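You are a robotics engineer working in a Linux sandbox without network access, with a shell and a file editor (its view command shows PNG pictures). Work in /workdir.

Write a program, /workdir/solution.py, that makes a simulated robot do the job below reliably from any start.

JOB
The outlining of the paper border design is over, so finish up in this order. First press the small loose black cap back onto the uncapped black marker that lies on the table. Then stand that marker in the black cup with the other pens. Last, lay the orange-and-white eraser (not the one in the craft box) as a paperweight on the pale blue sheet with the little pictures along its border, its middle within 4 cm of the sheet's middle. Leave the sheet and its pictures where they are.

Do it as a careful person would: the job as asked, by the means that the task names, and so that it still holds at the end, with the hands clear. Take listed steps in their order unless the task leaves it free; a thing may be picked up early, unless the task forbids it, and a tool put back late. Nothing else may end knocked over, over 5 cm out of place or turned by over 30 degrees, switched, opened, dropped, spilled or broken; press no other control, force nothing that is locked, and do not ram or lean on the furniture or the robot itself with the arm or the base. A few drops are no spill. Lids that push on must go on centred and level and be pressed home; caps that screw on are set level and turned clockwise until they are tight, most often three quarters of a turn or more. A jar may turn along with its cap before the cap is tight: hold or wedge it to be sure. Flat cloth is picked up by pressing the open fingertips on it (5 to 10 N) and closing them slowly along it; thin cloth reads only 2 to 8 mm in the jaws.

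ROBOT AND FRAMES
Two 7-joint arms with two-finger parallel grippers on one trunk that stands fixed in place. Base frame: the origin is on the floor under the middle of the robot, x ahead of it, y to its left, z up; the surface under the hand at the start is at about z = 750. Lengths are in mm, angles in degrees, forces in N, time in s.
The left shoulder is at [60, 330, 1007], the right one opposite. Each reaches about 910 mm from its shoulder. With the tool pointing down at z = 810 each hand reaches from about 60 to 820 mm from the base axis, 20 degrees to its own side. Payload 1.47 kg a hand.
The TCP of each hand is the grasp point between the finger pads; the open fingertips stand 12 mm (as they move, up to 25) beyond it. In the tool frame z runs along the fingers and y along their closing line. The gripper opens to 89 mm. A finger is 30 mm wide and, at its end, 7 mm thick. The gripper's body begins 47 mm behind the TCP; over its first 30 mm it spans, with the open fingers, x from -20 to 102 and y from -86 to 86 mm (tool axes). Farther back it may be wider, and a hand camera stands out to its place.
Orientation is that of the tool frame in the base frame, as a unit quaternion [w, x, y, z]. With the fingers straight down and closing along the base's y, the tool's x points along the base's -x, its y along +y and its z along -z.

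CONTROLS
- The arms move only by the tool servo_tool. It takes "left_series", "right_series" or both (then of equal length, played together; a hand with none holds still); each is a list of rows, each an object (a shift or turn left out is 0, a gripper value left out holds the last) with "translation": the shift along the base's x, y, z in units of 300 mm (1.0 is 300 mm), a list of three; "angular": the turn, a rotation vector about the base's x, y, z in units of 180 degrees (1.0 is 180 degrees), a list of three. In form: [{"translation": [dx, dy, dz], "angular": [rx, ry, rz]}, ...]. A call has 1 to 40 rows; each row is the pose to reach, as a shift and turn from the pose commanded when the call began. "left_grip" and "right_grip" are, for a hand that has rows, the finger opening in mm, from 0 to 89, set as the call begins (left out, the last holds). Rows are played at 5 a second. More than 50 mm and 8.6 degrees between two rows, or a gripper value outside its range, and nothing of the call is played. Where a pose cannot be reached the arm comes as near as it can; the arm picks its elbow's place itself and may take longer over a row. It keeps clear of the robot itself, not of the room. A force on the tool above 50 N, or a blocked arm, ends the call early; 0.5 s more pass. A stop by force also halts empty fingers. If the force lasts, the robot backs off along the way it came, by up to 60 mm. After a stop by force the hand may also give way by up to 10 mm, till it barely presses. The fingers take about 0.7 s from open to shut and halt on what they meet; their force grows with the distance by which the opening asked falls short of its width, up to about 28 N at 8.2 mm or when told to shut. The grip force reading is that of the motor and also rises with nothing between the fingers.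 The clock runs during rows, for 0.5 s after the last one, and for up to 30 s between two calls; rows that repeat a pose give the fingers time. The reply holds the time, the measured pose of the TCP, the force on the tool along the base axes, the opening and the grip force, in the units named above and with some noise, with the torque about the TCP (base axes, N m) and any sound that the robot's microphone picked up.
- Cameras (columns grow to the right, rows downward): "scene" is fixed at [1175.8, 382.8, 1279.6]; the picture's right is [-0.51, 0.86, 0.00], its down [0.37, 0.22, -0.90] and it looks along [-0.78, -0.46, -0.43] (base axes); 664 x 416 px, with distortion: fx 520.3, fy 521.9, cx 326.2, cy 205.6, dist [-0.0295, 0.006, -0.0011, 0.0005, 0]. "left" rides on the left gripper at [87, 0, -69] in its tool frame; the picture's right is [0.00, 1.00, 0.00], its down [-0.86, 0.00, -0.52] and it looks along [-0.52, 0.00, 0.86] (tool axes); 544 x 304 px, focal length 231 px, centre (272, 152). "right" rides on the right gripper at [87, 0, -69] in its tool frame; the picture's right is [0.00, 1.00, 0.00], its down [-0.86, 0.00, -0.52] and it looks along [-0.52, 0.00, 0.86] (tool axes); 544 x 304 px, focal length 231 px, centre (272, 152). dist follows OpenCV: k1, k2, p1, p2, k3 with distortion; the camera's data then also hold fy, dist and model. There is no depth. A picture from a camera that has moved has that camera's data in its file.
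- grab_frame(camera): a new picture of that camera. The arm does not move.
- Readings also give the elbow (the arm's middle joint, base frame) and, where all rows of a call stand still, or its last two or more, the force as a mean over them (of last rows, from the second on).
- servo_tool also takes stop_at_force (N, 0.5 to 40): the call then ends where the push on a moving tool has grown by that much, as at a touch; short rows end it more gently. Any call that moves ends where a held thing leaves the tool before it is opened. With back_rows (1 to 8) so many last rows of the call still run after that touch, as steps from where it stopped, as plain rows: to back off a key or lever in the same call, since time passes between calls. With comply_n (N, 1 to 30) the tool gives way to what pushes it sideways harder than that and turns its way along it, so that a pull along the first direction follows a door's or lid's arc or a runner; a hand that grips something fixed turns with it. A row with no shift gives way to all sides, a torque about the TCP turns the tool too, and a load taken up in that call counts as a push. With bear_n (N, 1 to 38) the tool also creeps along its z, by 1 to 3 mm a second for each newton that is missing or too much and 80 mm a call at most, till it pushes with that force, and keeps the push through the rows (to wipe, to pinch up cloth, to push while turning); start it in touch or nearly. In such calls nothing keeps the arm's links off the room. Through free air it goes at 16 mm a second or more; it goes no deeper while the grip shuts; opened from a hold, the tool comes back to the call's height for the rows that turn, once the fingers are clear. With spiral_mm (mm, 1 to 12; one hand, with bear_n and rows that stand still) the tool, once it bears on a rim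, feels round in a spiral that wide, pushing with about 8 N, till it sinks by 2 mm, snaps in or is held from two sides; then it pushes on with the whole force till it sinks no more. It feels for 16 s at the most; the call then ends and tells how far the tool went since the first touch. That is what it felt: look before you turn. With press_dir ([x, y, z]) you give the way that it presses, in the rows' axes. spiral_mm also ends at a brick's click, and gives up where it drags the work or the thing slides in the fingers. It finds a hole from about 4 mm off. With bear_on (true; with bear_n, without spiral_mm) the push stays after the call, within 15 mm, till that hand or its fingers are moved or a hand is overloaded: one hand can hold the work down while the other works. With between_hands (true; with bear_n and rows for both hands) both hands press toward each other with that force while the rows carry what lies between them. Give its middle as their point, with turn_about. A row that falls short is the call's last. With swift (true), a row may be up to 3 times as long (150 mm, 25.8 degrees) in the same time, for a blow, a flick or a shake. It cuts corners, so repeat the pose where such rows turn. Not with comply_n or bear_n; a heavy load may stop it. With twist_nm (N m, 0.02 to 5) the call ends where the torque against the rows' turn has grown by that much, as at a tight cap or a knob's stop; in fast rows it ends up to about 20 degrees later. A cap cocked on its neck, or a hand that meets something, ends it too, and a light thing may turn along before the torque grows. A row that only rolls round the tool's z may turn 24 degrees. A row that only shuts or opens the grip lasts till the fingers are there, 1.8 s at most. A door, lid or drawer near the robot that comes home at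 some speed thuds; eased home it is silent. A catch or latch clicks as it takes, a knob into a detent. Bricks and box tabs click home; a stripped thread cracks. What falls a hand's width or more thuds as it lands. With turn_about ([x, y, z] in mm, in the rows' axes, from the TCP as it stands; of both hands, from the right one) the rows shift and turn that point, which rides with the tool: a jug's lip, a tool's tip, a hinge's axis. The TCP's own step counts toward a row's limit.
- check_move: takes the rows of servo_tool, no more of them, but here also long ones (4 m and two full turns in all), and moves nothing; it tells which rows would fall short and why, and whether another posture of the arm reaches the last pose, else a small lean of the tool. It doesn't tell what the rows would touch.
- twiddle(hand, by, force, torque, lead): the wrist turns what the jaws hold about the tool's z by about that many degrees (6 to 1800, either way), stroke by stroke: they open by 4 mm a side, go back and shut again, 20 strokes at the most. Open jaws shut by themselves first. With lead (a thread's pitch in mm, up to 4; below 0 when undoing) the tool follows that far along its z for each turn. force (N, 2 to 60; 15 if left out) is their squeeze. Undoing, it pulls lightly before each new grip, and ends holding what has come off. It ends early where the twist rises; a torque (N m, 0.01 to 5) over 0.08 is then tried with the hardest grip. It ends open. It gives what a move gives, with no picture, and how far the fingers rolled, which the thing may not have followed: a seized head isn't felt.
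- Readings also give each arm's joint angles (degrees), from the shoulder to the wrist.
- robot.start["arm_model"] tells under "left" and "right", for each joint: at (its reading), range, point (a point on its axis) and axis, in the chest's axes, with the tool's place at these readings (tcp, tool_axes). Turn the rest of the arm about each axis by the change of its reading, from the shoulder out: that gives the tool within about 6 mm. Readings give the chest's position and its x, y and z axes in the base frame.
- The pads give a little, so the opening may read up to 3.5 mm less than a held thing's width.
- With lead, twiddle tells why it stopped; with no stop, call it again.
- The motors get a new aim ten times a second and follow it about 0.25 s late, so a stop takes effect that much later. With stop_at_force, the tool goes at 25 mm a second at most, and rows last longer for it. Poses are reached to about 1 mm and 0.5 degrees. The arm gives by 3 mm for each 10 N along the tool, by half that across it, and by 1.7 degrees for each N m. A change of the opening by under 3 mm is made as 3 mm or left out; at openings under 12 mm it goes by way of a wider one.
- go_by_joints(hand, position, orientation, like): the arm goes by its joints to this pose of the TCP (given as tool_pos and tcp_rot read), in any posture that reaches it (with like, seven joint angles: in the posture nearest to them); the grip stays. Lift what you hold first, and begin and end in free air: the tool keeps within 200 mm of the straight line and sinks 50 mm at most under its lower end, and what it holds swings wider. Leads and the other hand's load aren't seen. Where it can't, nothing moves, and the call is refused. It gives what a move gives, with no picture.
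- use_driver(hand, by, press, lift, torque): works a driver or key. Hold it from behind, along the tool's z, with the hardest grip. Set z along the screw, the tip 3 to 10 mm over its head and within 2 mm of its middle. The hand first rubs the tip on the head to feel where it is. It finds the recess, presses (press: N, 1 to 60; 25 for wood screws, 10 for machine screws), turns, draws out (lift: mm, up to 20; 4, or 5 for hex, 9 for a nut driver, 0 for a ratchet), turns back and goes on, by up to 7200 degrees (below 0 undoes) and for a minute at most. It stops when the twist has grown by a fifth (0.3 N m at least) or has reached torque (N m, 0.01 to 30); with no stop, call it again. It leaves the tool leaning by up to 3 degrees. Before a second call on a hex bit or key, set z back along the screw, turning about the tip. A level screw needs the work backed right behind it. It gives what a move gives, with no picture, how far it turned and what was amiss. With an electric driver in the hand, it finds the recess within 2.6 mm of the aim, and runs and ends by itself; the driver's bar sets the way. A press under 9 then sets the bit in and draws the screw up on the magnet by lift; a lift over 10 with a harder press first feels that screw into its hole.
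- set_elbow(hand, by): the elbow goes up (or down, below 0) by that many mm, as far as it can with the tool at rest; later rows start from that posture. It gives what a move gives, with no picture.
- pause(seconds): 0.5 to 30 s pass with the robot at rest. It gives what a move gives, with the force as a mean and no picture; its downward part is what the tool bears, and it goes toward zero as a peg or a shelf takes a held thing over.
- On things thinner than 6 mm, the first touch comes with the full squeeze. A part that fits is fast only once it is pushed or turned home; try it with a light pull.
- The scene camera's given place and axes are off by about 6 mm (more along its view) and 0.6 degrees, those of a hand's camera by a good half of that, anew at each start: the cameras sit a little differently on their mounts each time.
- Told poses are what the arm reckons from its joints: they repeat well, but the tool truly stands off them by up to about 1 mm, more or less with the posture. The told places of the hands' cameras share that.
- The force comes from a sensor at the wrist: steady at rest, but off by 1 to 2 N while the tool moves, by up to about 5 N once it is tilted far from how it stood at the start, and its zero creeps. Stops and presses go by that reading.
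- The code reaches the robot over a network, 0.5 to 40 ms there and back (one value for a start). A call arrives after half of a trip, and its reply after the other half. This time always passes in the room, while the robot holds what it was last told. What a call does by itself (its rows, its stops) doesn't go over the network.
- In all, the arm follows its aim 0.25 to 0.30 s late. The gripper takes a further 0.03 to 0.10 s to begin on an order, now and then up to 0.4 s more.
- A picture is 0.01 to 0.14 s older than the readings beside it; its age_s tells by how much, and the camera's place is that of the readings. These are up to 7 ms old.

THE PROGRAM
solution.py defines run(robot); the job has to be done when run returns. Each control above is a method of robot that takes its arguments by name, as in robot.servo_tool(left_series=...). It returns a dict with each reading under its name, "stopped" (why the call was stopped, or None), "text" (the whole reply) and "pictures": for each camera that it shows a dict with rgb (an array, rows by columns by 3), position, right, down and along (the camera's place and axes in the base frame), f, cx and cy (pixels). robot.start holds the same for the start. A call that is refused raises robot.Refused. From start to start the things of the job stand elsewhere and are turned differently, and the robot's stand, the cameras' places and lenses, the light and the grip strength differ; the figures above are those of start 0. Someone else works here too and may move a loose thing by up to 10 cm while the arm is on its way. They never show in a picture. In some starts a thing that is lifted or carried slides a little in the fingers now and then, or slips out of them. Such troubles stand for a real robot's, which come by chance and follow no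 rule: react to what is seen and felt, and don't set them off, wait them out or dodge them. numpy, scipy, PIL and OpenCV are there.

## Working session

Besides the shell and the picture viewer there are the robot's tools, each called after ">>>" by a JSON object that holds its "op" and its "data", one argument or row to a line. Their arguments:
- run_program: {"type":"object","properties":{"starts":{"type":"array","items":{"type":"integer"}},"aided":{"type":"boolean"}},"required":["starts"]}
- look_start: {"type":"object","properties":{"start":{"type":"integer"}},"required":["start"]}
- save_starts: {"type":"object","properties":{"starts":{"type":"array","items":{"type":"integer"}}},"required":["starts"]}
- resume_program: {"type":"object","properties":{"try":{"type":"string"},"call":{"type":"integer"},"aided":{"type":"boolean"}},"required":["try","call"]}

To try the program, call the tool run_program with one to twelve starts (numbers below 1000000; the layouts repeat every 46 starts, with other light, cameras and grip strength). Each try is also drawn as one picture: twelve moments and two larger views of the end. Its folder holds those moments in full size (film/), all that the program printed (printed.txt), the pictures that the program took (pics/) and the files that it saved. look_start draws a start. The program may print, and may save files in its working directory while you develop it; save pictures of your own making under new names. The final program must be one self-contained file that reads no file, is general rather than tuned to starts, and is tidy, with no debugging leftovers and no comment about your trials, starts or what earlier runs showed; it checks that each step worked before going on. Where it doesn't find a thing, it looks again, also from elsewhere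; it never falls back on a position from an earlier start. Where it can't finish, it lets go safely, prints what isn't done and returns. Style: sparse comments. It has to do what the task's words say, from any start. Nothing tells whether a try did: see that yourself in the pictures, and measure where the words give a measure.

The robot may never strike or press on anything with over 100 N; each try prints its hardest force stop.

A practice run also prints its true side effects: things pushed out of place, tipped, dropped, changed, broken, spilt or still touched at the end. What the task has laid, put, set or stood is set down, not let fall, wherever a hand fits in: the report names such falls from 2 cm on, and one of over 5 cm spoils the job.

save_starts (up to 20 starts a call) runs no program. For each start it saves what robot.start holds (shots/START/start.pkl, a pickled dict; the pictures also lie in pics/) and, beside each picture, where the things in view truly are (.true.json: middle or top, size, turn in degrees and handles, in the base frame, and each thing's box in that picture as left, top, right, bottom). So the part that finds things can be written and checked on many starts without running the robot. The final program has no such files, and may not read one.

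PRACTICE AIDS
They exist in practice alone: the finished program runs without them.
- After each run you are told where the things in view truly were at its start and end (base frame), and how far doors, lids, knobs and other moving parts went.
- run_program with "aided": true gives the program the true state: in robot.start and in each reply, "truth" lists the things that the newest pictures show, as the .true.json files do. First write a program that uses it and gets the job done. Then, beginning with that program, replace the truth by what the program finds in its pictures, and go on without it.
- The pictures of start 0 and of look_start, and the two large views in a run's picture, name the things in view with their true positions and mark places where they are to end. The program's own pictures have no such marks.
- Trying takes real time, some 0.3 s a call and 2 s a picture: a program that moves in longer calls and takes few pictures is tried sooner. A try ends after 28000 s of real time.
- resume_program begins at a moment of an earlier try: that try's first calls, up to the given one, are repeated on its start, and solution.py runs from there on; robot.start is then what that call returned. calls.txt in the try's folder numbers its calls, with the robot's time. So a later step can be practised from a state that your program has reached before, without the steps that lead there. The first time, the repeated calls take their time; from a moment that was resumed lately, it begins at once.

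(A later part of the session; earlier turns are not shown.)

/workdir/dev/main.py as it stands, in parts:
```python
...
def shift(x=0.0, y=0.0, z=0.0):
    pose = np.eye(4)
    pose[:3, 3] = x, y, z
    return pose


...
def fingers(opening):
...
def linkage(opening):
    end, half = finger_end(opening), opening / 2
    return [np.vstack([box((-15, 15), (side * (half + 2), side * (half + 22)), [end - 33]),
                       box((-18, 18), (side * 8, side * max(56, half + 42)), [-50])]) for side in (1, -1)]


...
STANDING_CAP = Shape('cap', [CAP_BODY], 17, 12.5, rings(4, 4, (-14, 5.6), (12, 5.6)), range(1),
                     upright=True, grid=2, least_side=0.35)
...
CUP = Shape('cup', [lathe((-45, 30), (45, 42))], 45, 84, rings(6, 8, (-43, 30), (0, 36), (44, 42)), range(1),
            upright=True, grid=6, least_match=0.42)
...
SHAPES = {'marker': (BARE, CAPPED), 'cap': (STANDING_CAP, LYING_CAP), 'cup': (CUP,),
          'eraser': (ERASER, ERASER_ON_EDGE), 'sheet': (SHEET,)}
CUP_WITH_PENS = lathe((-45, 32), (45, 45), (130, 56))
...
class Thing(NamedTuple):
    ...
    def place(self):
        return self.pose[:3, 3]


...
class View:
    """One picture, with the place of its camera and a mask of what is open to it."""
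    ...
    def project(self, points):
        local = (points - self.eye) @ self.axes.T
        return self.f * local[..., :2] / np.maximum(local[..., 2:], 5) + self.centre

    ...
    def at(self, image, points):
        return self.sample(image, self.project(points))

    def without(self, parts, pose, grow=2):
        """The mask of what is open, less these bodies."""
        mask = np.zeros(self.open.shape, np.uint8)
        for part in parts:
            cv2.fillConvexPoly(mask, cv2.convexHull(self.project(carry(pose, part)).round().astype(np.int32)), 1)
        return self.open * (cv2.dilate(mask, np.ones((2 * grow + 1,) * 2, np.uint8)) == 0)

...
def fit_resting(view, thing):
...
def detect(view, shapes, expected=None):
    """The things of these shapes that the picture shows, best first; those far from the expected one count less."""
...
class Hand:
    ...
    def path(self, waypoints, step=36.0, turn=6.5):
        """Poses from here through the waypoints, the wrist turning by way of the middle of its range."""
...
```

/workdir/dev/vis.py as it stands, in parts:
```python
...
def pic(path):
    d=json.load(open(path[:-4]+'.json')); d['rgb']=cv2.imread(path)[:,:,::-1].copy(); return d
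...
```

```bash
cd /workdir && sed -n 480,960p dev/main.py
```

```text
class Link:
    """The robot, with its latest readings and what it has heard."""

    def __init__(self, robot):
        self.robot, self.readings, self.sounds = robot, robot.start, ''
        self.hands = [Hand(self, side) for side in ('left', 'right')]

    def servo(self, **order):
        try:
            return self.note(self.robot.servo_tool(**order))
        except self.robot.Refused as refusal:
            raise Setback(f'a move was refused: {refusal}')

    def note(self, readings):
        self.readings = readings
        self.sounds += str(readings.get('heard') or '')
        for hand in self.hands:
            if hand.load and hand.opening < 6:
                thing, hand.load = hand.held, None
                raise Slip(thing)
        return readings['stopped']


class Hand:
    def __init__(self, link, side):
        self.link, self.side, self.shoulder = link, side, SHOULDERS[side]
        self.sign = 1 if side == 'left' else -1
        self.load = None  # what it holds, posed in the tool frame
        picture = link.readings['pictures'][side]
        camera = shift(*picture['position'])
        camera[:3, :3] = np.column_stack([picture['right'], picture['down'], picture['along']])
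        self.mount, self.mount_match = inv(self.pose) @ camera, 0.0

    @property
    def pose(self):
        w, x, y, z = self.link.readings[self.side + '_tcp_rot']
        pose = shift(*self.link.readings[self.side + '_tool_pos'])
        pose[:3, :3] = Rotation.from_quat([x, y, z, w]).as_matrix()
        return pose

    @property
    def opening(self):
        return self.link.readings[self.side + '_gripper_width']

    @property
    def joints(self):
        return self.link.readings[self.side + '_joint angles']

    @property
    def force(self):
        readings = self.link.readings
        return np.array(readings.get(self.side + '_mean force', readings[self.side + '_wrist_force']))

    @property
    def held(self):
        return Thing(self.load.shape, self.pose @ self.load.pose)

    def calibrate(self, picture):
        """Corrects the camera's place from where it sees the hand's own open fingers."""
        if self.load or self.opening < 60:
            return
        view = View(picture, self.mount)
        view.open = view.without(linkage(self.opening), np.eye(4))
        result = fit([view], fingers(self.opening), np.eye(4), np.array([5, 5, 5, 0, 0, 0]), reaches=(12, 8, 5, 3, 2))
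        if result.match > max(self.mount_match, 0.3):
            self.mount, self.mount_match = inv(result.pose) @ self.mount, result.match

    def azimuth(self, place):
        return bearing(place[:2] - self.shoulder[:2])

    def twist(self, pose):
        """How far the wrist is turned from the middle of its range."""
        return wrap(lean_and_heading(pose)[1] - self.azimuth(pose[:3, 3]))

    def forearm(self, pose):
        """The wrist's place and the forearm's direction, with the elbow on top."""
        flange, behind = pose[:3, 3] - 247 * pose[:3, 2], self.shoulder
        for _ in range(3):
            outward = flange - behind - ((flange - behind) @ pose[:3, 2]) * pose[:3, 2]
            wrist = flange - 76 * outward / norm(outward)
            out = wrist - self.shoulder
            length, level = norm(out), norm(out[:2])
            corner = np.arccos(min(1, (FOREARM ** 2 + length ** 2 - UPPER_ARM ** 2) / (2 * FOREARM * length)))
            slope = np.arctan2(out[2], level) - corner - np.radians(13)
            direction = np.array([*out[:2] * np.cos(slope) / level, np.sin(slope)])
            behind = wrist - direction * level / max(np.cos(slope), 0.1)
        return wrist, direction

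    def stretch(self, pose):
        """The wrist's distance from the shoulder, and how far the tool points below the line of the forearm."""
        wrist, direction = self.forearm(pose)
        below = (direction * direction[2] - Z) / norm(direction[:2])
        return norm(wrist - self.shoulder), np.degrees(np.arcsin(np.clip(pose[:3, 2] @ below, -1, 1)))

    def balls(self, pose, opening, load=None):
        """Balls that enclose the hand, the wrist, the forearm and the load."""
        hand, (wrist, direction) = gripper_balls(opening), self.forearm(pose)
        outer = self.sign * np.cross(direction, pose[:3, 2])
        outer /= norm(outer) + 1e-9
        groups = [np.column_stack([carry(pose, hand[:, :3]), hand[:, 3]]),
                  [(*wrist - back * direction + aside * outer, radius) for back, aside, radius in ARM_BALLS]]
        if load:
            thing = load.shape.balls()
            groups.append(np.column_stack([carry(pose @ load.pose, thing[:, :3]), thing[:, 3]]))
        return np.vstack(groups)

    def path(self, waypoints, step=36.0, turn=6.5):
        """Poses from here through the waypoints, the wrist turning by way of the middle of its range."""
        poses, start = [], self.pose
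        joint = self.joints[6] * self.sign
        twist = joint + wrap(self.twist(start) - joint)
        for goal in waypoints:
            (lean, heading), (new_lean, new_heading) = lean_and_heading(start), lean_and_heading(goal)
            wanted = self.twist(goal) - twist + self.azimuth(goal[:3, 3]) - self.azimuth(start[:3, 3])
            swing = wrap(new_heading - heading)
            if abs(swing) > 20:
                swing = wanted + wrap(swing - wanted)
            count = max(apart(start, goal)[0] / step, (abs(swing) + norm(new_lean - lean)) / turn)
            for t in np.linspace(0, 1, int(count) + 2)[1:]:
                t = (t + t * t * (3 - 2 * t)) / 2
                place = start[:3, 3] + t * (goal[:3, 3] - start[:3, 3])
                poses.append(shift(*place) @ spin(lean + t * (new_lean - lean)) @ tool(heading + t * swing))
            start, twist = goal, self.twist(goal)
        return poses

    @staticmethod
    def rows(origin, poses):
        rows, last = [], np.zeros(3)
        for pose in poses:
            turn = turn_of(pose @ inv(origin))
            if norm(turn - last) > 180:  # keep counting past a half turn
                turn *= 1 - 360 / norm(turn)
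            step = pose[:3, 3] - origin[:3, 3]
            rows.append({'translation': (step / 300).tolist(), 'angular': (turn / 180).tolist()})
            last = turn
        return rows

    def reaches(self, poses):
        some = poses[::-(len(poses) // 30 + 2)][::-1]
        try:
            reply = self.link.robot.check_move(**{self.side + '_series': self.rows(self.pose, some)})
        except self.link.robot.Refused:
            return False
        return 'every row is in reach' in reply['text']

    def follow(self, poses, grip=None, **options):
        """Plays the poses; tells whether the move was stopped."""
        origin = self.pose
        if grip is not None:
            options[self.side + '_grip'] = float(grip)
        for i in range(0, len(poses), 40):
            chunk = poses[i:i + 40]
            if self.link.servo(**{self.side + '_series': self.rows(origin, chunk)}, **options):
                return True
            origin = chunk[-1]
        return False

    def go(self, *waypoints, grip=None):
        poses = self.path(waypoints, *((26, 5) if self.load else ()))
        if self.follow(poses + poses[-1:], grip) or not close(self.pose, poses[-1], 6, 4):
            raise Setback('the arm did not get where it was sent')

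    def centre_elbow(self):
        """Brings an elbow that has drifted aside back into the arm's plane, so that no joint winds up."""
        link, (_, lean, roll, *others) = self.link, self.joints
        if abs(roll) < 18:
            return
        like = [-self.sign * self.azimuth(self.forearm(self.pose)[0]), lean * np.cos(np.radians(roll)), 0, *others]
        with suppress(link.robot.Refused):
            link.note(link.robot.go_by_joints(hand=self.side, position=link.readings[self.side + '_tool_pos'],
                                              orientation=link.readings[self.side + '_tcp_rot'],
                                              like=[float(angle) for angle in like]))

    def feel(self, *waypoints, force=3.0, step=5.0):
        """Moves until a touch; tells whether there was one."""
        return self.follow(self.path(waypoints, step, 2), stop_at_force=force)

    def nudge(self, offset):
        self.follow([shift(*offset) @ self.pose] * 3)

    def set_jaws(self, opening):
        if opening > 0:
            self.load = None
        self.follow([self.pose] * 4, opening)


class Grasp(NamedTuple):
    cost: float
    pose: np.ndarray
    width: float
    ready: bool  # whether the thing is then held as the next step needs it

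    @property
    def opening(self):
        return min(self.width + 22, 89)

    @property
    def hover(self):
        return shift(z=10) @ self.pose @ shift(z=-55)


def sagging(load, pose, drop):
    """A load that was level in this pose of the hand, once its heavier end has swung down by so much."""
    pads, level = carry(pose, (finger_end(load.shape.width) - 5) * Z), pose @ load.pose
    arm = max(carry(level, load.shape.balls()[:, :3]) - pads, key=norm)
    angle = np.degrees(np.arcsin(min(drop / norm(arm), 1)))
    swing = shift(*pads) @ spin(angle * np.cross(Z, arm) / norm(arm)) @ shift(*-pads)
    return Thing(load.shape, inv(pose) @ swing @ level)


def grasps(hand, thing):
    """Ways to take a thing from the table."""
    shape, yaw = thing.shape, bearing(thing.pose[:3, 0])
    if shape is STANDING_CAP:
        for turn, tilt in product(range(-150, 151, 30), (0, 12, 25, -12, -25, 42, 56, -38)):
            pose = shift(*thing.place + 5 * Z) @ tool(hand.azimuth(thing.place) + turn, tilt) @ shift(z=-14.6)
            yield Grasp(abs(tilt) / 12, pose, shape.width, abs(tilt) < 30)
        return
    tilts, steep = (0, 15, 22, 30, 38, 46, 54, -15, -30), (30, 45, 59, -38)
    if shape is LYING_CAP:
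        ready = [(180, 55, 0)]
        others = list(product((0, 180), tilts + steep, (0, -8)))
    elif shape.name == 'eraser':
        by_ends, by_sides = list(product((90, -90), tilts, [0])), list(product((0, 180), tilts, (0, -20, 20)))
        ready, others = (by_sides + by_ends, []) if shape is ERASER else (by_ends, by_sides)
    else:
        ready = list(product([0], (0, 12, 24), (12, 4)))
        stations = [0, -25, 25, -45, -59] + [45, 63] * (shape is CAPPED)
        others = [(turn, tilt, -x if turn else x) for turn, tilt, x in product((0, 180), (0, -20, *steep), stations)]
    for turn, tilt, along in ready + others:
        width = 62 if abs(turn) == 90 else shape.width
        height = shape.height - (2.5 if shape.name == 'eraser' else 0.8)
        pose = (shift(*thing.place) @ tool(yaw + turn) @ shift(along) @ spin(tilt * Y)
                @ shift(*-pad_middle(tilt, height, width)))
        cost = abs(tilt) / 15 + abs(along - 12 * (shape.name == 'marker')) / 20 + 2 * (width > 30)
        yield Grasp(cost, pose, width, (turn, tilt, along) in ready)


# ---------------------------------------------------------------- the job

class Job:
    CELLS = box(np.arange(150, 950, 5), np.arange(-400, 600, 5), [TABLE])

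    def __init__(self, robot):
        self.link = Link(robot)
        self.left, self.right = self.link.hands
        self.known = {}  # where things on the table were last seen
        self.bare_table = np.zeros(len(self.CELLS), bool)
        self.failures = []  # poses at which something went wrong
        self.snapped = False
        self.todo = ['cap the marker', 'stand the marker in the cup', 'lay the eraser on the sheet']

    def other(self, hand):
        return self.left if hand is self.right else self.right

    # ---- looking

    def view_of(self, hand, picture):
        hand.calibrate(picture)
        view = View(picture, hand.pose @ hand.mount)
        for each in self.link.hands:
            if each is hand or apart(each.pose, hand.pose)[0] < 200:
                view.open = view.without(fingers(each.opening) + linkage(each.opening), each.pose)
        self.bare_table |= view.at(view.wood * view.open, self.CELLS) > 0.9
        return view

    def look(self, hand):
        return self.view_of(hand, self.link.robot.grab_frame(camera=hand.side)['pictures'][hand.side])

    def spot(self, view, name):
        """What the view shows of one of the job's things, the likeliest first."""
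        whole = view.open
        if name != 'cup' and 'cup' in self.known:
            self.recheck_cup(view)
            view.open = view.without([CUP_WITH_PENS], self.known['cup'].pose, 0)
        for hand in self.link.hands:
            if hand.load:
                view.open = view.without(hand.held.shape.parts, hand.held.pose, 5)
        found = detect(view, SHAPES[name], self.known.get(name))
        view.open = whole
        return found

    def recheck_cup(self, view):
        result = fit_resting(view, self.known['cup'])
        if result.seen > 0.8 and result.match < 0.3:
            self.known['cup'] = (detect(view, [CUP]) or [self.known['cup']])[0]

    def survey(self):
        views = [self.view_of(hand, self.link.readings['pictures'][hand.side]) for hand in self.link.hands]
        for name in SHAPES:
            for view in views if name == 'marker' else views[::-1]:
                found = self.spot(view, name)
                if found:
                    self.known[name] = found[0]
                    break

    def look_at(self, hand, target, distance, turn=0):
        """A picture of a place on the table, from the handiest side or from one `turn` round."""
        options = []
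        for aside, tilt, extra in product((0, 35, -35, 70, -70), (10, 22, 34, 46), (0, 60, 130)):
            pose = tool(hand.azimuth(target) + turn + aside, tilt)
            pose = shift(*target - carry(pose @ hand.mount, (distance + extra) * Z)) @ pose
            cost = self.strain(hand, [pose], 89, hand.load) + abs(aside) / 50 + tilt / 30 + extra / 60
            options.append((cost + 4 * self.hidden(carry(pose, hand.mount[:3, 3]), target), pose))
        for cost, pose in sorted(options, key=lambda option: option[0])[:6]:
            if cost < np.inf and self.travel(hand, pose, None if hand.load else 89):
                return self.look(hand)
        return None

    def locate(self, hand, name):
        """Finds a thing and sees it from close by."""
        def search(place, distance, turn):
            view = self.look_at(hand, place, distance, turn) or self.look_at(self.other(hand), place, distance, turn)
            return self.spot(view, name) if view else []

        def leads(turn):
            last = self.known[name].place if name in self.known else np.array([500, 0, TABLE])
            yield last
            for spot in sorted(box((340, 560, 760), (-130, 130, 380), [TABLE]), key=lambda spot: norm(spot - last)):
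                yield from (thing.place for thing in search(spot, 380, turn)[:3])

        for turn in (0, -75, 75):
            checked = []
            for lead in leads(turn):
                if any(norm(lead - place) < 25 for place in checked):
                    continue
                checked.append(lead)
                for aside in (turn, turn + 70):
                    found = search(lead, 330 if name in ('cup', 'sheet') else 240, aside)
                    if found and norm(found[0].place - lead) < NEARBY:
                        self.known[name] = found[0]
                        return found[0]
        raise Stuck(f'the {name} is nowhere to be seen')

    # ---- keeping clear

    def posts(self, spare=None):
        """Upright cylinders to keep clear of, as (x, y, radius, bottom, top) over the table."""
        posts = [(550, 100, 600, 0, PEN_TOPS - TABLE)]
        if 'cup' in self.known:
            x, y, _ = self.known['cup'].place
            posts = [(x, y, *step) for step in CUP_STEPS]
        loads = [hand.load.shape.name for hand in self.link.hands if hand.load]
        for name in {'marker', 'cap', 'eraser'} & set(self.known) - {spare, *loads}:
            thing = self.known[name]
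            posts += [(*carry(thing.pose, ball[:3])[:2], ball[3] - 3, 0, 2 * thing.shape.height - 3)
                      for ball in thing.shape.balls()]
        return np.array(posts, float)

    @staticmethod
    def distance_to(posts, balls):
        beside = np.maximum(norm(balls[:, None, :2] - posts[:, :2], axis=2) - posts[:, 2], 0)
        heights = balls[:, 2:3] - TABLE
        return (np.hypot(beside, heights - np.clip(heights, posts[:, 3], posts[:, 4])) - balls[:, 3:]).min()

    def hidden(self, eye, target):
        """Whether the cup or its pens stand in a line of sight."""
        if 'cup' not in self.known or norm(target - self.known['cup'].place) < 30:
            return False
        line = np.linspace([*eye, 0], [*target, 0], 20)
        return self.distance_to(self.posts()[:len(CUP_STEPS)], line) < 15

    def clearance(self, hand, pose, opening, load, posts):
        balls = hand.balls(pose, opening, load)
        column = np.array([[*self.other(hand).shoulder[:2], 110, 0, 650]])
        return min(self.distance_to(np.vstack([posts, column]), balls),
                   (balls[6:23, 2] - balls[6:23, 3]).min() - TABLE - 8)

    def strain(self, hand, poses, opening, load=None, spare=None):
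        """How awkward these poses are for the arm; infinite if they are out of reach or too tight."""
        reach, bend = 0, 90
        for length, angle in map(hand.stretch, poses):
            reach, bend = max(reach, length), min(bend, angle)
            if reach > WRIST_REACH or bend < 3:  # near zero the wrist could turn over
                return np.inf
        twist = abs(hand.twist(poses[0]))
        if twist > 162:
            return np.inf
        posts = self.posts(spare)
        gap = min(self.clearance(hand, pose, opening, load, posts) for pose in poses)
        if gap < 3:
            return np.inf
        across = -hand.sign * hand.forearm(poses[0])[0][1]
        return (max(0, reach - 600) / 25 + max(0, 25 - gap) ** 2 / 60 + max(0, 16 - bend) / 4 + (twist / 100) ** 2
                + max(0, across - 80) / 60)

    def distrust(self, pose, distance=15):
        return 3 * sum(close(pose, failure, distance, 10) for failure in self.failures)

    def room_gauge(self, hand, opening):
        """A function that tells how much room the hand would have in a pose."""
        other, posts = self.other(hand), self.posts()
        others = other.balls(other.pose, other.opening, other.load)

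        def room(pose):
            balls = hand.balls(pose, opening, hand.load)
            height = (balls[:, 2] - balls[:, 3]).min() - TABLE
            return min(self.distance_to(posts, balls), gap_between(balls, others), height - 10)

        return room

    def routes(self, hand, goal, opening, margin):
        """Ways to the goal that keep clear of things, the lowest first."""
        start, room = hand.pose, self.room_gauge(hand, opening)
        least, least_bend = min(margin, room(start) - 3, room(goal) - 3), min(0, hand.stretch(start)[1] - 3)

        def passable(poses):
            for pose in poses[2::3] + poses[1::3] + poses[::3]:
                reach, bend = hand.stretch(pose)
                if reach > WRIST_REACH + 5 or bend < least_bend or room(pose) < least:
                    return False
            return True

        def exits(pose, level):
            turned = spin(hand.azimuth(pose[:3, 3]) * Z)
            offsets = carry(turned, box((0, -50, -120, 50), (0, -70, 70), [level - pose[2, 3]]))
            return [(norm(offset[:2]), shift(*offset) @ pose) for offset in offsets
                    if passable([shift(*step) @ pose for step in np.linspace(0, offset, int(norm(offset) / 15) + 2)])]

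        if room(goal) < 0:
            return
        if passable(hand.path([goal], 18, 5)):
            yield [goal]
        for level in max(start[2, 3], goal[2, 3]) + np.array([0, 40, 80, 130, 190, 260]):
            pairs = sorted(product(exits(start, level), exits(goal, level)), key=lambda pair: pair[0][0] + pair[1][0])
            for (_, first), (_, last) in pairs[:25]:
                via = [pose for pose in (first, last) if not close(pose, start, 1, 1) and not close(pose, goal, 1, 1)]
                if via and passable(hand.path(via + [goal], 18, 5)):
                    yield via + [goal]
                    break

    def travel(self, hand, goal, opening=None, then=(), alone=True):
        """Goes to the goal if there is a clear way, and `then` could be reached from there."""
        if alone:
            self.make_way(hand, [goal, *then])
        if apart(hand.pose, goal)[0] > 100 and self.room_gauge(hand, hand.opening)(hand.pose) > 30:
            hand.centre_elbow()
        early = opening if opening is not None and self.room_gauge(hand, opening)(hand.pose) > 12 else None
        width = hand.opening if early is None else early
        routes = (islice(self.routes(hand, goal, width, margin), 3) for margin in (25, 4))
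        for waypoints in chain.from_iterable(routes):
            if hand.reaches(hand.path(waypoints + list(then))):
                hand.go(*waypoints, grip=early)
                if opening != early:
                    hand.set_jaws(opening)
                return True
        return False

    def make_way(self, hand, poses):
        """Takes the other hand out of the way of these poses."""
        other = self.other(hand)
        needed = np.vstack([hand.balls(pose, 60, hand.load) for pose in poses])
        if gap_between(needed, other.balls(other.pose, other.opening, other.load)) < 60:
            self.park(other, needed)

    def park(self, hand, needed=None):
        """Takes the hand out to its own side; a load stays low and over the table."""
        options = []
        for x, y, z in product((350, 430), range(-200, 481, 60), (870, 950, 1030) if hand.load else (1030, 1100)):
            place = np.array([x, hand.sign * y, z], float)
            pose = shift(*place) @ tool(hand.azimuth(place))
            cost = self.strain(hand, [pose], hand.opening, hand.load) + apart(hand.pose, pose)[0] / 200
            if needed is not None:
                cost += max(0, 90 - gap_between(needed, hand.balls(pose, hand.opening, hand.load))) / 8
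            if hand.load:
                cost += max(0, 130 - self.table_room(place)) / 40 + (z - 870) / 80
            else:
                cost += max(0, 400 - y) / 50
            options.append((cost, pose))
        for cost, pose in sorted(options, key=lambda option: option[0])[:4]:
            if cost < np.inf and self.travel(hand, pose, alone=False):
                return

    def table_room(self, places):
        """Distance from each place to the nearest part of the table that is not bare."""
        room = 5 * cv2.distanceTransform(self.bare_table.reshape(160, 200).astype(np.uint8), cv2.DIST_L2, 5)
        return View.sample(room, (np.asarray(places)[..., 1::-1] - [-400, 150]) / 5)

    # ---- picking up and putting down
```

```bash
cd /workdir && sed -n 960,1481p dev/main.py; cat dev/runview.py dev/build.sh dev/ed.py
```

```text
    def choose_grasps(self, hand, thing, extra_cost):
        options = []
        for grasp in grasps(hand, thing):
            poses = [grasp.pose, grasp.hover, shift(z=LIFT) @ grasp.pose]
            cost = grasp.cost + self.strain(hand, poses, grasp.opening, spare=thing.shape.name)
            if cost < np.inf:
                cost += self.distrust(grasp.pose)
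                options.append(grasp._replace(cost=cost + extra_cost(hand, thing, grasp)))
        return sorted((grasp for grasp in options if grasp.cost < np.inf), key=lambda grasp: grasp.cost)

    def pick(self, hand, name, extra_cost):
        """Takes a thing from where it was last seen; tells whether there was a way to."""
        thing = self.known[name]
        for _ in range(5):
            for grasp in self.choose_grasps(hand, thing, extra_cost)[:8]:
                if self.travel(hand, grasp.hover, grasp.opening, [grasp.pose]):
                    break
                self.failures += [grasp.pose] * 3
            else:
                return False
            view = self.look(hand)
            found = [each for each in self.spot(view, name) if norm(each.place - thing.place) < NEARBY
                     and (each.shape is thing.shape or each.shape is not ERASER_ON_EDGE)]
            again = fit_resting(view, thing)
            if again.match > 0.72 and close(again.pose, thing.pose, 8, 8):
                found = [each for each in found if norm(each.place - thing.place) < 15]
                found.append(Thing(thing.shape, again.pose))
            if not found:
                self.failures.append(grasp.pose)
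                raise Setback(f'the {name} is not where it was')
            before, thing = thing, found[0]
            self.known[name] = thing
            if thing.shape is before.shape and close(thing.pose, before.pose, 8, 8):
                self.take(hand, thing, grasp._replace(pose=thing.pose @ inv(before.pose) @ grasp.pose))
                return True
        raise Setback(f'the {name} does not stay in one place')

    def take(self, hand, thing, grasp):
        name = thing.shape.name
        hand.go(grasp.hover)
        blocked = hand.feel(shift(z=8) @ grasp.pose, force=4)
        if not blocked:
            advance = (finger_end(grasp.width) - finger_end(grasp.opening)) * -grasp.pose[2, 2]
            touched = hand.feel(shift(z=0 if thing.shape.upright else -7 - advance) @ grasp.pose, step=1.5)
            blocked = touched and hand.pose[2, 3] > grasp.pose[2, 3] + 2.5
            if not blocked and not thing.shape.upright:
                hand.nudge((advance + (1.2 if name == 'eraser' else 0.5)) * Z)
        if not blocked:
            seen = fit_resting(self.look(hand), thing)
            if seen.match > 0.35 and close(seen.pose, thing.pose, 5, 8):
                hand.set_jaws(0)
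                if abs(hand.opening - grasp.width) < 3.5:
                    hand.load = Thing(thing.shape, inv(hand.pose) @ thing.pose)
                    hand.go(shift(z=LIFT) @ hand.pose)
                    return
                hand.set_jaws(grasp.opening)
        self.failures.append(grasp.pose)
        hand.go(shift(z=10) @ hand.pose, grasp.hover)
        raise Setback(f'the fingers did not get round the {name}')

    def placements(self, hand, load, goals, margin=np.inf):
        """The (cost, hand pose) pairs that would set the load down at the goals, best first."""
        options, best = [], np.inf
        relative = [spin(roll * X) @ inv(load.pose) for roll in (0, 180)]
        opening = 18 + np.ptp(carry(load.pose, np.vstack(load.shape.parts))[:, 1])
        for cost, goal in sorted(goals, key=lambda goal: goal[0]):
            if cost > best + margin:
                break
            pose = min((goal @ each for each in relative), key=lambda pose: pose[2, 2] > 0)
            if norm(pose[:3, 3] - 247 * pose[:3, 2] - hand.shoulder) < WRIST_REACH + 76:
                cost += self.strain(hand, [pose, shift(z=LIFT) @ pose], opening, spare=load.shape.name)
                options.append((cost, pose))
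                best = min(best, cost)
        return sorted((option for option in options if option[0] < np.inf), key=lambda option: option[0])

    def put_down(self, hand, goals, load=None):
        """Sets the load down; with `load` given, the table turns it in the jaws until it lies like that."""
        load = load or hand.load
        for _, pose in self.placements(hand, load, goals)[:12]:
            ends = load.shape.balls()[[0, -1], :3]
            sag = max(carry(pose @ load.pose, ends) - carry(pose @ hand.load.pose, ends), key=lambda end: end[2])
            first, second = (shift(*sag * [a, a, b] + 10 * Z) @ pose for a, b in ((1.4, 1), (0.4, 0.7)))
            if not self.travel(hand, shift(z=LIFT - 10) @ first, then=[pose]):
                continue
            touched = hand.feel(first)
            if sag[2] > 5:
                hand.feel(second, shift(z=3) @ pose, force=15)
            elif touched:
                hand.load = sagging(load, pose, hand.pose[2, 3] - pose[2, 3])
                hand.go(shift(z=LIFT) @ hand.pose)
                continue
            hand.feel(shift(z=-8) @ pose, force=1.5, step=0.6)  # slowly, or paper underneath would shift
            hand.nudge(Z)
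            self.known[load.shape.name] = Thing(load.shape, pose @ load.pose)
            hand.set_jaws(min(hand.opening + 18, 89))
            hand.go(shift(z=LIFT) @ hand.pose)
            return
        raise Setback(f'there is no way to set the {load.shape.name} down')

    def free_places(self, shape):
        """Poses for a thing on open parts of the table, with their costs."""
        spots, posts, places = box(range(320, 561, 40), range(-120, 321, 40), [TABLE]), self.posts(shape.name), []
        room = np.minimum(self.table_room(spots), [self.distance_to(posts, np.append(s, 0)[None]) - 40 for s in spots])
        costs = np.maximum(130 - room, 0) / 20 + norm(spots - [420, 80, TABLE], axis=1) / 150 + 100 * (room < 25)
        for _ in range(5):
            i = costs.argmin()
            places += [(costs[i], shape.resting(*spots[i, :2], yaw)) for yaw in range(0, 360, 30) if costs[i] < 100]
            costs[norm(spots - spots[i], axis=1) < 90] = 100
        return places

    def fetch(self, name, users, goals=None):
        """One of the hands takes a thing as the next step needs it, first moving it to a better place if need be."""
        shape, costs = self.known[name].shape, {}

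        def cost_of_placing(hand, thing, grasp, places):
            load = Thing(thing.shape, inv(grasp.pose) @ thing.pose)
            key = hand, id(places), tuple(load.pose.round(1).flat)
            if key not in costs:
                costs[key] = min((cost for cost, _ in self.placements(hand, load, places, 0)), default=np.inf)
            return costs[key]

        def cost_of_use(hand, thing, grasp):
            return np.inf if not grasp.ready else cost_of_placing(hand, thing, grasp, goals) if goals else 0

        def cost_of_moving(hand, thing, grasp):
            return cost_of_placing(hand, thing, grasp, handy)

        def ranked(hands, thing, extra_cost):
            best = [(self.choose_grasps(hand, thing, extra_cost)[:1], hand) for hand in hands]
            return sorted(((grasp[0].cost, hand) for grasp, hand in best if grasp), key=lambda option: option[0])

        for _, hand in ranked(users, self.known[name], cost_of_use):
            if self.pick(hand, name, cost_of_use):
                return hand
        handy = [(cost + use, pose) for cost, pose in self.free_places(shape)
                 for use, _ in ranked(users, Thing(shape, pose), cost_of_use)[:1]]
        movers = [hand for _, hand in ranked(self.link.hands, self.known[name], cost_of_moving)]
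        for hand in sorted(movers, key=lambda hand: hand.load is not None):
            self.let_go(hand)
            if self.pick(hand, name, cost_of_moving):
                self.put_down(hand, handy)
                raise Setback(f'the {name} had to be moved to a better place first')
        self.sweep(self.known[name])
        raise Setback(f'the {name} had to be pushed into the open first')

    def sweeps(self, thing, length=100):
        """Strokes of the shut fingertips that push a thing past the cup, as (cost, hand, first pose, last pose)."""
        body = carry(thing.pose, np.vstack(thing.shape.parts)) - thing.place
        from_cup = thing.place - self.known['cup'].place
        for course in bearing(from_cup) + np.array([90, -90, 60, -60]):
            ahead, across = spin(course * Z)[:3, :2].T
            outward = across * np.sign(across @ from_cup)
            crowding = 8 * ramp(self.table_room(thing.place + length * ahead), 90, 0)
            for lean, toward, turn in product((20, 30, 40), range(0, 360, 30), (0, 180, 90, -90)):
                pose = spin(lean * spin((course + toward) * Z)[:3, 1]) @ tool(course + turn)
                tips = carry(pose, np.vstack(fingers(0)))
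                heights = tips[:, 2] - tips[:, 2].min()
                toe = np.append(tips[heights < 6, :2].mean(0), tips[:, 2].min())
                run_up = ((tips[heights < 12] - toe) @ ahead).max() - (body @ ahead).min() + 10
                for hand, out in product(self.link.hands, (0, 6, 12)):
                    start = [*thing.place[:2], TABLE] - toe + out * outward - run_up * ahead
                    first, last = (shift(*start + gone * ahead) @ pose for gone in (0, length))
                    poses = [*np.linspace(first, last, 8), shift(z=LIFT) @ first, shift(z=LIFT) @ last]
                    cost = self.strain(hand, poses, 0, spare=thing.shape.name)
                    if cost < np.inf:
                        cost += crowding + out / 2 + lean / 20 + 2 * (turn % 180 == 0) + 3 * bool(hand.load)
                        yield cost + self.distrust(first), hand, first, last

    def sweep(self, thing):
        for _, hand, first, last in sorted(self.sweeps(thing), key=lambda option: option[0])[:8]:
            self.failures.append(first)
            self.let_go(hand)
            if self.travel(hand, shift(z=LIFT) @ first, 0, [first, last]):
                if not hand.feel(shift(z=8) @ first, force=4):
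                    hand.feel(shift(z=-7) @ first, step=1.5)
                    hand.nudge(2.5 * Z)
                    hand.feel(shift(z=hand.pose[2, 3] - last[2, 3]) @ last, force=5)
                hand.go(shift(z=LIFT) @ hand.pose)
                return
        raise Setback(f'there is no way to get at the {thing.shape.name}')

    def let_go(self, hand):
        """Sets down on the table whatever the hand holds."""
        if not hand.load:
            return
        load, pads = hand.load, (finger_end(11) - 5) * Z
        if load.shape.name == 'marker':
            pinch = carry(inv(load.pose), pads)[0]
            load = Thing(load.shape, shift(*pads) @ tool(180 * (load.pose[0, 0] < 0)) @ shift(-pinch))
        self.put_down(hand, self.free_places(load.shape), load)

    # ---- capping

    HANGING = shift(-8, 0, finger_end(12)) @ spin(65 * Y) @ shift(15 - DOME)  # the marker, held by its cap

    @staticmethod
    def facing(marker, x):
        """The right hand's pose on the marker's axis, pointing at it, with its fingertips at x."""
        return marker @ shift(x) @ spin(90 * X) @ spin(-90 * Y) @ shift(z=-finger_end(0))

    def cap_ahead(self, marker, gap):
        """The right hand's pose that brings the cap's mouth this far before the marker's tip."""
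        return marker @ shift(TIP + gap - MOUTH) @ spin(90 * X) @ inv(self.right.load.pose)

    def capping_strain(self, marker):
        """How awkward it is for the two arms to work on the marker in this pose."""
        left, right = self.left, self.right
        holding, regrasp = marker @ inv(left.load.pose), marker @ spin(90 * X) @ inv(self.HANGING)
        poses = [self.facing(marker, TIP + 35), self.facing(marker, DOME - 10), regrasp, shift(z=60) @ regrasp]
        if right.load:
            poses += [self.cap_ahead(marker, gap) for gap in (-27, 30)]
        if min(gap_between(left.balls(holding, 11), right.balls(pose, 34)) for pose in poses[:3] + poses[4:]) < 0:
            return np.inf
        return self.strain(left, [holding], 35, left.load) + self.strain(right, poses, 35)

    def meeting_places(self):
        """Poses for the marker, tip up and to the right, at which both hands have room and a plain background."""
        left, right, options = self.left, self.right, []
        for x, y, z, heading, tilt in product((330, 400), range(0, 241, 60), (920, 970, 1020), (-115, -95), (60, 72)):
            marker = shift(x, y, z) @ tool(heading, tilt) @ shift(-TIP)
            holding, watching = marker @ inv(left.load.pose), self.facing(marker, TIP + 35)
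            cost = self.capping_strain(marker)
            if cost == np.inf:
                continue
            for hand, pose, stations in ((left, holding, (45, 80)), (right, watching, (-60, 60))):
                eye = carry(pose, hand.mount[:3, 3])
                for point in carry(marker, box(stations, [0], [0])):
                    behind = eye + (point - eye) * (TABLE - eye[2]) / min(point[2] - eye[2], -1)
                    cost += 2 * ramp(self.table_room(behind), 45, 10) + 2 * self.hidden(point, behind)
            cost += norm([x - 360, y - 60, 2 * (z - 890)]) / 150 + abs(heading + 95) / 30 + self.distrust(marker, 90)
            options.append((cost, marker))
        return [marker for _, marker in sorted(options, key=lambda option: option[0])]

    def meet(self):
        left, right = self.left, self.right
        for hand in self.link.hands:
            if hand.load:
                hand.load = Thing(hand.load.shape, squared(hand.load.pose))
        for marker in self.meeting_places()[:6]:
            watching = self.facing(marker, TIP + 35)
            if (self.travel(right, watching @ shift(z=-50), None if right.load else 34)
                    and self.travel(left, marker @ inv(left.load.pose), alone=False)):
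                return
        raise Setback('the hands find no place to meet')

    def measure_marker(self):
        """Both cameras find out how the left hand holds the marker, and whether it is capped."""
        left, right = self.left, self.right
        right.go(self.facing(left.held.pose, TIP + 35))
        views = [self.look(left), self.look(right)]
        if right.load:
            for view in views:
                view.open = view.without([CAP_BODY], right.held.pose, 6)
        pinch = inv(left.load.pose)[0, 3]
        pose = fit_held(views, left.held, pinch)
        if pose is None:
            self.failures.append(left.held.pose)
        drooping = left.load.pose @ shift(pinch) @ spin(60 * Y) @ shift(-pinch - 15)
        left.load = Thing(left.load.shape, drooping if pose is None else inv(left.pose) @ pose)
        if not -24 < left.load.pose[0, 3] < 0 or self.capping_strain(left.held.pose) == np.inf:
            right.go(right.pose @ shift(z=-50))
            self.let_go(left)
            raise Setback('the marker has shifted too far in the fingers')
        return left.held.pose

    def line_up(self, marker):
        """Brings the cap's mouth right before the tip, as the left camera sees them."""
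        left, right = self.left, self.right
        right.go(self.cap_ahead(marker, 25))
        for gap in (12, 6, 6, 6):
            right.go(self.cap_ahead(marker, gap))
            view = self.look(left)
            again = fit([view], BARE.parts, marker, np.array([3, 0.3, 0.3, 0, 0.3, 0.3]))
            if again.match < 0.45 or not close(again.pose, marker, 2.5, 2):
                raise Setback('the marker has slid in the fingers')
            cap = fit_held([view], right.held, 8)
            if cap is None:
                self.failures.append(marker)
                right.go(right.pose @ shift(z=-50))
                self.let_go(right)
                raise Setback('the cap cannot be made out in the hand')
            right.load = Thing(right.load.shape, squared(inv(right.pose) @ cap))
            if close(right.pose, self.cap_ahead(marker, 6), 1.0, 2.5):
                return

    def push(self, direction, limit, stroke):
        """The right hand presses on in small steps, easing any side load, until the cap snaps home."""
        left, right = self.left, self.right
        right.nudge(0 * direction)
        rest, start = right.force, right.pose[:3, 3] - left.pose[:3, 3]
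        self.link.sounds = ''
        for _ in range(45):
            load = right.force - rest
            pressure = -load @ direction
            gone = (right.pose[:3, 3] - left.pose[:3, 3] - start) @ direction
            if 'snap' in self.link.sounds or pressure > limit - 1 or gone > stroke:
                break
            aside = np.clip(0.35 * (load + pressure * direction), -0.8, 0.8)
            right.nudge(direction * min(3, (limit - pressure) / STIFFNESS) + aside)
        self.snapped = 'snap' in self.link.sounds
        self.ease(direction, rest)

    def ease(self, direction, rest):
        """Takes the load off between the hands without pulling."""
        for _ in range(6):
            pressure = (rest - self.right.force) @ direction
            if abs(pressure) < 1.5:
                return
            self.right.nudge(-direction * np.clip(0.6 * pressure / STIFFNESS, -10, 10))

    def put_cap_on(self, marker):
        left, right = self.left, self.right
        inward = -marker[:3, 0]
        try:
            self.line_up(marker)
            self.push(inward, 22, 6 + TIP - SEAT - MOUTH + 3)
            depth = TIP - carry(inv(left.held.pose) @ right.held.pose, MOUTH * X)[0]
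            if depth < 12:
                raise Setback('the cap does not go over the tip')
        except Setback:
            if apart(left.pose, right.pose)[0] < 130:
                right.go(shift(*-45 * inward) @ right.pose)
            raise
        right.set_jaws(34)
        left.load = Thing(CAPPED, left.load.pose)
        self.known.pop('cap', None)
        right.go(shift(*-35 * inward) @ right.pose)

    def press_home(self, marker):
        """Presses on the cap's top with the shut fingertips."""
        self.right.go(self.facing(marker, DOME + 30), grip=0)
        self.right.go(self.facing(marker, DOME + 20))
        self.push(-marker[:3, 0], 38, 34)
        self.right.go(self.facing(marker, DOME + 30), grip=34)

    def hand_over(self, marker):
        """The right hand takes the marker by its cap, if that stands a light pull."""
        left, right = self.left, self.right
        outward = marker[:3, 0]
        grip = marker @ spin(90 * X) @ inv(self.HANGING)
        right.go(shift(*30 * outward) @ grip, grip, grip=34)
        right.nudge(0 * outward)
        rest = right.force
        right.set_jaws(0)
        if not 9.5 < right.opening < 15:
            right.set_jaws(34)
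            right.go(shift(*45 * outward) @ grip)
            raise Setback('the fingers did not get round the cap')
        self.ease(-outward, rest)
        slack = right.force
        right.nudge(2.5 * outward)
        fast = (slack - right.force) @ outward > 1.2
        right.nudge(-2.5 * outward)
        if not fast:
            self.snapped = False
            right.set_jaws(34)
            right.go(shift(*45 * outward) @ grip)
            raise Setback('the cap is not fast')
        right.load = Thing(CAPPED, squared(inv(right.pose) @ left.held.pose))
        left.set_jaws(34)
        left.go(left.pose @ shift(z=-60))
        right.go(shift(z=60) @ right.pose)

    def cap_marker(self):
        """Ends with the capped marker hanging from the right hand."""
        left, right = self.left, self.right
        if not left.load:
            if self.locate(left, 'marker').shape is BARE:
                self.snapped = False
            self.fetch('marker', [left])
        if left.load.shape is BARE and not right.load:
            self.locate(right, 'cap')
            self.fetch('cap', [right])
        self.meet()
        marker = self.measure_marker()
        if left.load.shape is BARE:
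            self.put_cap_on(marker)
            marker = self.measure_marker()
        if not self.snapped:
            self.press_home(marker)
            marker = self.measure_marker()
        self.hand_over(marker)

    # ---- the cup

    def hanging(self, place, height, turn, lean):
        """The right hand's pose that has the marker's butt at this height over a place, its top leaning back."""
        marker = tool(self.right.azimuth(place) + turn, lean) @ spin(90 * Y) @ shift(67)
        return shift(*place[:2], height) @ marker @ inv(self.right.load.pose)

    def hang_over(self, place, by_camera=False):
        """Brings the marker's butt, or else the camera, above a place; gives the turn and the lean."""
        right, options = self.right, []
        for turn, lean in product(range(-60, 61, 20), (0, 6, 12, 18, 24)):
            pose = self.hanging(place, PEN_TOPS + 12, turn, lean)
            if by_camera:
                pose = shift(*(place - carry(pose, right.mount[:3, 3]))[:2]) @ pose
            options.append((self.strain(right, [pose], 13) + abs(turn) / 100 + lean / 5, pose, turn, lean))
        for cost, pose, turn, lean in sorted(options, key=lambda option: option[0])[:5]:
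            if cost < np.inf and self.travel(right, pose):
                return turn, lean
        raise Setback('the marker cannot be brought over the cup')

    def check_hanging(self):
        """Looks at the cup and at how the marker hangs; gives the view and whether the marker was made out."""
        right = self.right
        view = self.look(right)
        cups = self.spot(view, 'cup')
        if not cups:
            self.locate(right, 'cup')
            raise Setback('the cup is not where it was')
        self.known['cup'] = cups[0]
        pose = fit_held([view], right.held, DOME - 8, 0.5)
        if pose is not None:
            right.load = Thing(CAPPED, inv(right.pose) @ pose)
        return view, pose is not None

    def stand_in_cup(self):
        right = self.right
        for back in (60, 110, 160):
            cup = self.known['cup']
            self.hang_over(cup.place - back * spin(right.azimuth(cup.place) * Z)[:3, 0], by_camera=True)
            if self.check_hanging()[1]:
                break
        self.hang_over(self.known['cup'].place, by_camera=True)
        view, _ = self.check_hanging()
        spot = free_spot(view, self.known['cup'])
        for dx, dy in ((0, 0), (5, 0), (0, 5), (-5, 0), (0, -5)):
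            turn, lean = self.hang_over(spot + [dx, dy, 0])
            above, below = right.pose, self.hanging(spot + [dx, dy, 0], CUP_FLOOR, turn, lean / 3)
            if not right.feel(shift(z=18) @ below):
                right.feel(shift(z=-10) @ below, force=2.5, step=1.5)
            if right.pose[2, 3] < below[2, 3] + 20:
                right.set_jaws(22)
                self.known.pop('marker', None)
                right.go(shift(z=40) @ right.pose, shift(z=90) @ right.pose @ shift(z=-15))
                return
            right.go(above)
        raise Setback('the marker finds no room in the cup')

    def marker_in_cup(self):
        """Whether the table round the cup shows no marker or cap."""
        view = self.look_at(self.right, self.known['cup'].place, 330)
        for name in ('marker', 'cap'):
            for thing in self.spot(view, name)[:1] if view else []:
                near = self.look_at(self.right, thing.place, 240)
                if near and self.spot(near, name):
                    self.known[name] = thing
                    return False
        return True

    def put_marker_away(self):
        if not (self.right.load and self.right.load.shape is CAPPED):
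            self.cap_marker()
        self.todo = self.todo[-2:]
        self.stand_in_cup()
        if not self.marker_in_cup():
            raise Setback('the marker is not in the cup')
        self.todo = self.todo[-1:]

    # ---- the eraser

    def on_sheet(self, shape):
        """Poses for the eraser near the sheet's middle; one taken on its edge is rolled until it settles flat."""
        middle, rolls = self.known['sheet'].place, [0] if shape is ERASER else [60, -60]
        return [(norm(offset) ** 2 / 200, shape.resting(*(middle + offset)[:2], yaw) @ spin(roll * X))
                for offset in box(range(-24, 25, 8), range(-24, 25, 8), [0]) if norm(offset) < 30
                for yaw, roll in product(range(0, 360, 15), rolls)]

    def lay_eraser(self):
        hand = next((hand for hand in self.link.hands if hand.load), None)
        if hand is None:
            sheet, eraser = self.locate(self.right, 'sheet'), self.locate(self.right, 'eraser')
            if eraser.shape is ERASER and norm((eraser.place - sheet.place)[:2]) < 34:
                self.todo = []
                return
            hand = self.fetch('eraser', self.link.hands, self.on_sheet(eraser.shape))
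        self.put_down(hand, self.on_sheet(hand.load.shape))

    # ---- all of it

    def work(self):
        self.survey()
        setbacks = Counter()
        while max(setbacks.values(), default=0) < 7 and setbacks.total() < 30:
            try:
                if 'cup' not in self.known:
                    self.locate(self.right, 'cup')
                if len(self.todo) > 1:
                    self.put_marker_away()
                elif self.todo:
                    self.lay_eraser()
                else:
                    return
            except Setback as setback:
                print(f'Trying again: {setback}.')
                setbacks[str(setback)] += 1
                if isinstance(setback, Slip):
                    shape = setback.thing.shape
                    self.known[shape.name] = Thing(shape, shape.resting(*setback.thing.place[:2], 0))
                elif setbacks[str(setback)] in (3, 5):
                    self.withdraw()
        raise Stuck('too many setbacks')

    def withdraw(self):
        for hand in self.link.hands:
            for step in (self.let_go, self.park):
                try:
                    step(hand)
                except Setback as setback:
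                    print(f'While withdrawing: {setback}.')


def run(robot):
    job = Job(robot)
    try:
        job.work()
    except Exception as reason:  # whatever it is, the hands still have to let go
        print(f'Stopping: {reason}.')
    job.withdraw()
    print('Not done: ' + '; '.join(job.todo) + '.' if job.todo else 'Done.')
"""Rebuilds the views of a run: views(run) -> {call: (View, info)}"""
import sys, glob; sys.path.insert(0,'/workdir/dev')
from main import *
import main as M
from vis import *
np.set_printoptions(suppress=True, precision=1, linewidth=200)
def views(run):
    d=(glob.glob(f'/workdir/runs/{run}') or sorted(glob.glob(f'/workdir/runs/{run}*')))[-1]; V=pickle.load(open(d+'/views.pkl','rb'))
    files=[f for f in sorted(glob.glob(d+'/pics/*.png')) if '/000_' not in f]
    out={}
    for (n,info),f in zip(sorted(V.items()),files):
        assert f.endswith(info['side']+'.png'),(n,f)
        v=View(pic(f),info['camera']); T=info['hands'][info['side']][0]
        for pose,o,_ in info['hands'].values():
            if apart(pose,T)[0]<200: v.open=v.without(fingers(o)+linkage(o),pose)
        out[n]=(v,info)
    return out
#!/bin/sh
cd /workdir
if [ "$1" = clean ]; then cp dev/main.py solution.py; else cat dev/main.py dev/trace.py > solution.py; fi
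python -c "import solution" && echo built
def edit(*pairs, path='/workdir/dev/main.py'):
    s = open(path).read()
    for a, b in pairs:
        assert s.count(a) == 1, (s.count(a), a[:80])
        s = s.replace(a, b)
    open(path, 'w').write(s)
```

```bash
cd /workdir && cat dev/vis.py | head -60; cat > /tmp/d.py <<'E'
import sys; sys.path.insert(0,'/workdir/dev')
from runview import *
d='/workdir/runs/043_start6000/pics/'
for n in ('107_right','110_right','096_right','115_left'):
    p=pic(d+n+'.png')
    cam=shift(*p['position']); cam[:3,:3]=np.column_stack([p['right'],p['down'],p['along']])
    v=View(p,cam)
    T=cam@inv(shift(87,0,-69)@np.array([[0,-.857,-.515,0],[1,0,0,0],[0,-.515,.857,0],[0,0,0,1.]]))
    v.open=v.without(fingers(89)+linkage(89),T)
    cups=detect(v,[CUP])
    print(n,'cup',[c.place for c in cups[:1]])
    if cups: v.open=v.without([CUP_WITH_PENS],cups[0].pose,0)
    for name in ('marker','cap'):
        for t in detect(v,SHAPES[name])[:4]:
            r=fit_resting(v,t)
            print('  ',name,'standing' if t.shape is STANDING_CAP else 'lying',t.place,v.project(t.place),round(r.match,2),round(r.weakest,2), v.at(v.rgb,t.place[None]))
E
python3 /tmp/d.py; sed -n 80,100p runs/043_start6000/calls.txt | cut -c1-200
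```

```text
import sys; sys.path.insert(0,'/workdir/dev')
import numpy as np, cv2, json, pickle
from scipy.spatial.transform import Rotation
def P(rep,h):
    q=rep[h+'_tcp_rot']; T=np.eye(4); T[:3,:3]=Rotation.from_quat([*q[1:],q[0]]).as_matrix(); T[:3,3]=rep[h+'_tool_pos']; return T
def pic(path):
    d=json.load(open(path[:-4]+'.json')); d['rgb']=cv2.imread(path)[:,:,::-1].copy(); return d
def draw(view,items,crop=None,sc=4,gamma=0.7):
    im=(255*(view.rgb[:,:,::-1]/255)**gamma).astype(np.uint8).copy()
    im[view.open<0.5]=im[view.open<0.5]*0.7+np.array([60,0,0])
    x0,y0,x1,y1=crop or (0,0,im.shape[1],im.shape[0])
    im=cv2.resize(im[y0:y1,x0:x1],None,fx=sc,fy=sc,interpolation=cv2.INTER_CUBIC)
    for parts,T in items:
        p,n=view.outline(parts,T); px=view.project(p@T[:3,:3].T+T[:3,3])
        for u,v in px: cv2.circle(im,(int((u-x0+.5)*sc),int((v-y0+.5)*sc)),1 if sc>2 else 0,(0,255,0),-1)
    return im
def hs(ims):
    H=max(i.shape[0] for i in ims); return np.hstack([np.pad(i,((0,H-i.shape[0]),(0,4),(0,0))) for i in ims])
def vs(ims):
    W=max(i.shape[1] for i in ims); return np.vstack([np.pad(i,((0,4),(0,W-i.shape[1]),(0,0))) for i in ims])
def grid(ims,c): return vs([hs(ims[i:i+c]) for i in range(0,len(ims),c)])
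107_right cup [array([621.5,  19.5, 795. ])]
   cap standing [814.3  55.1 767. ] [320.9  22.3] 0.66 0.36 [[126.1 241.9 175.2]]
   cap standing [814.4  55.1 767. ] [320.9  22.2] 0.66 0.36 [[129.9 244.7 178.9]]
110_right cup []
   cap standing [819.8  40.4 767. ] [284.6 151.4] 0.62 0.33 [[ 64.8 176.2 104.9]]
096_right cup [array([622.5,  19. , 795. ])]
115_left cup []
80 108.1 s grab_frame
81 108.3 s check_move
82 109.4 s servo_tool
83 117.3 s servo_tool
84 120.2 s servo_tool
85 121.7 s servo_tool
86 123.3 s servo_tool
87 123.3 s check_move
88 124.8 s servo_tool
89 124.8 s grab_frame
90 125.9 s check_move
91 127.6 s servo_tool
92 127.6 s grab_frame
93 129.5 s go_by_joints
94 129.5 s check_move
95 134.1 s servo_tool
96 134.1 s grab_frame
97 134.6 s check_move
98 138.6 s servo_tool
99 138.6 s check_move
100 142.3 s servo_tool
```

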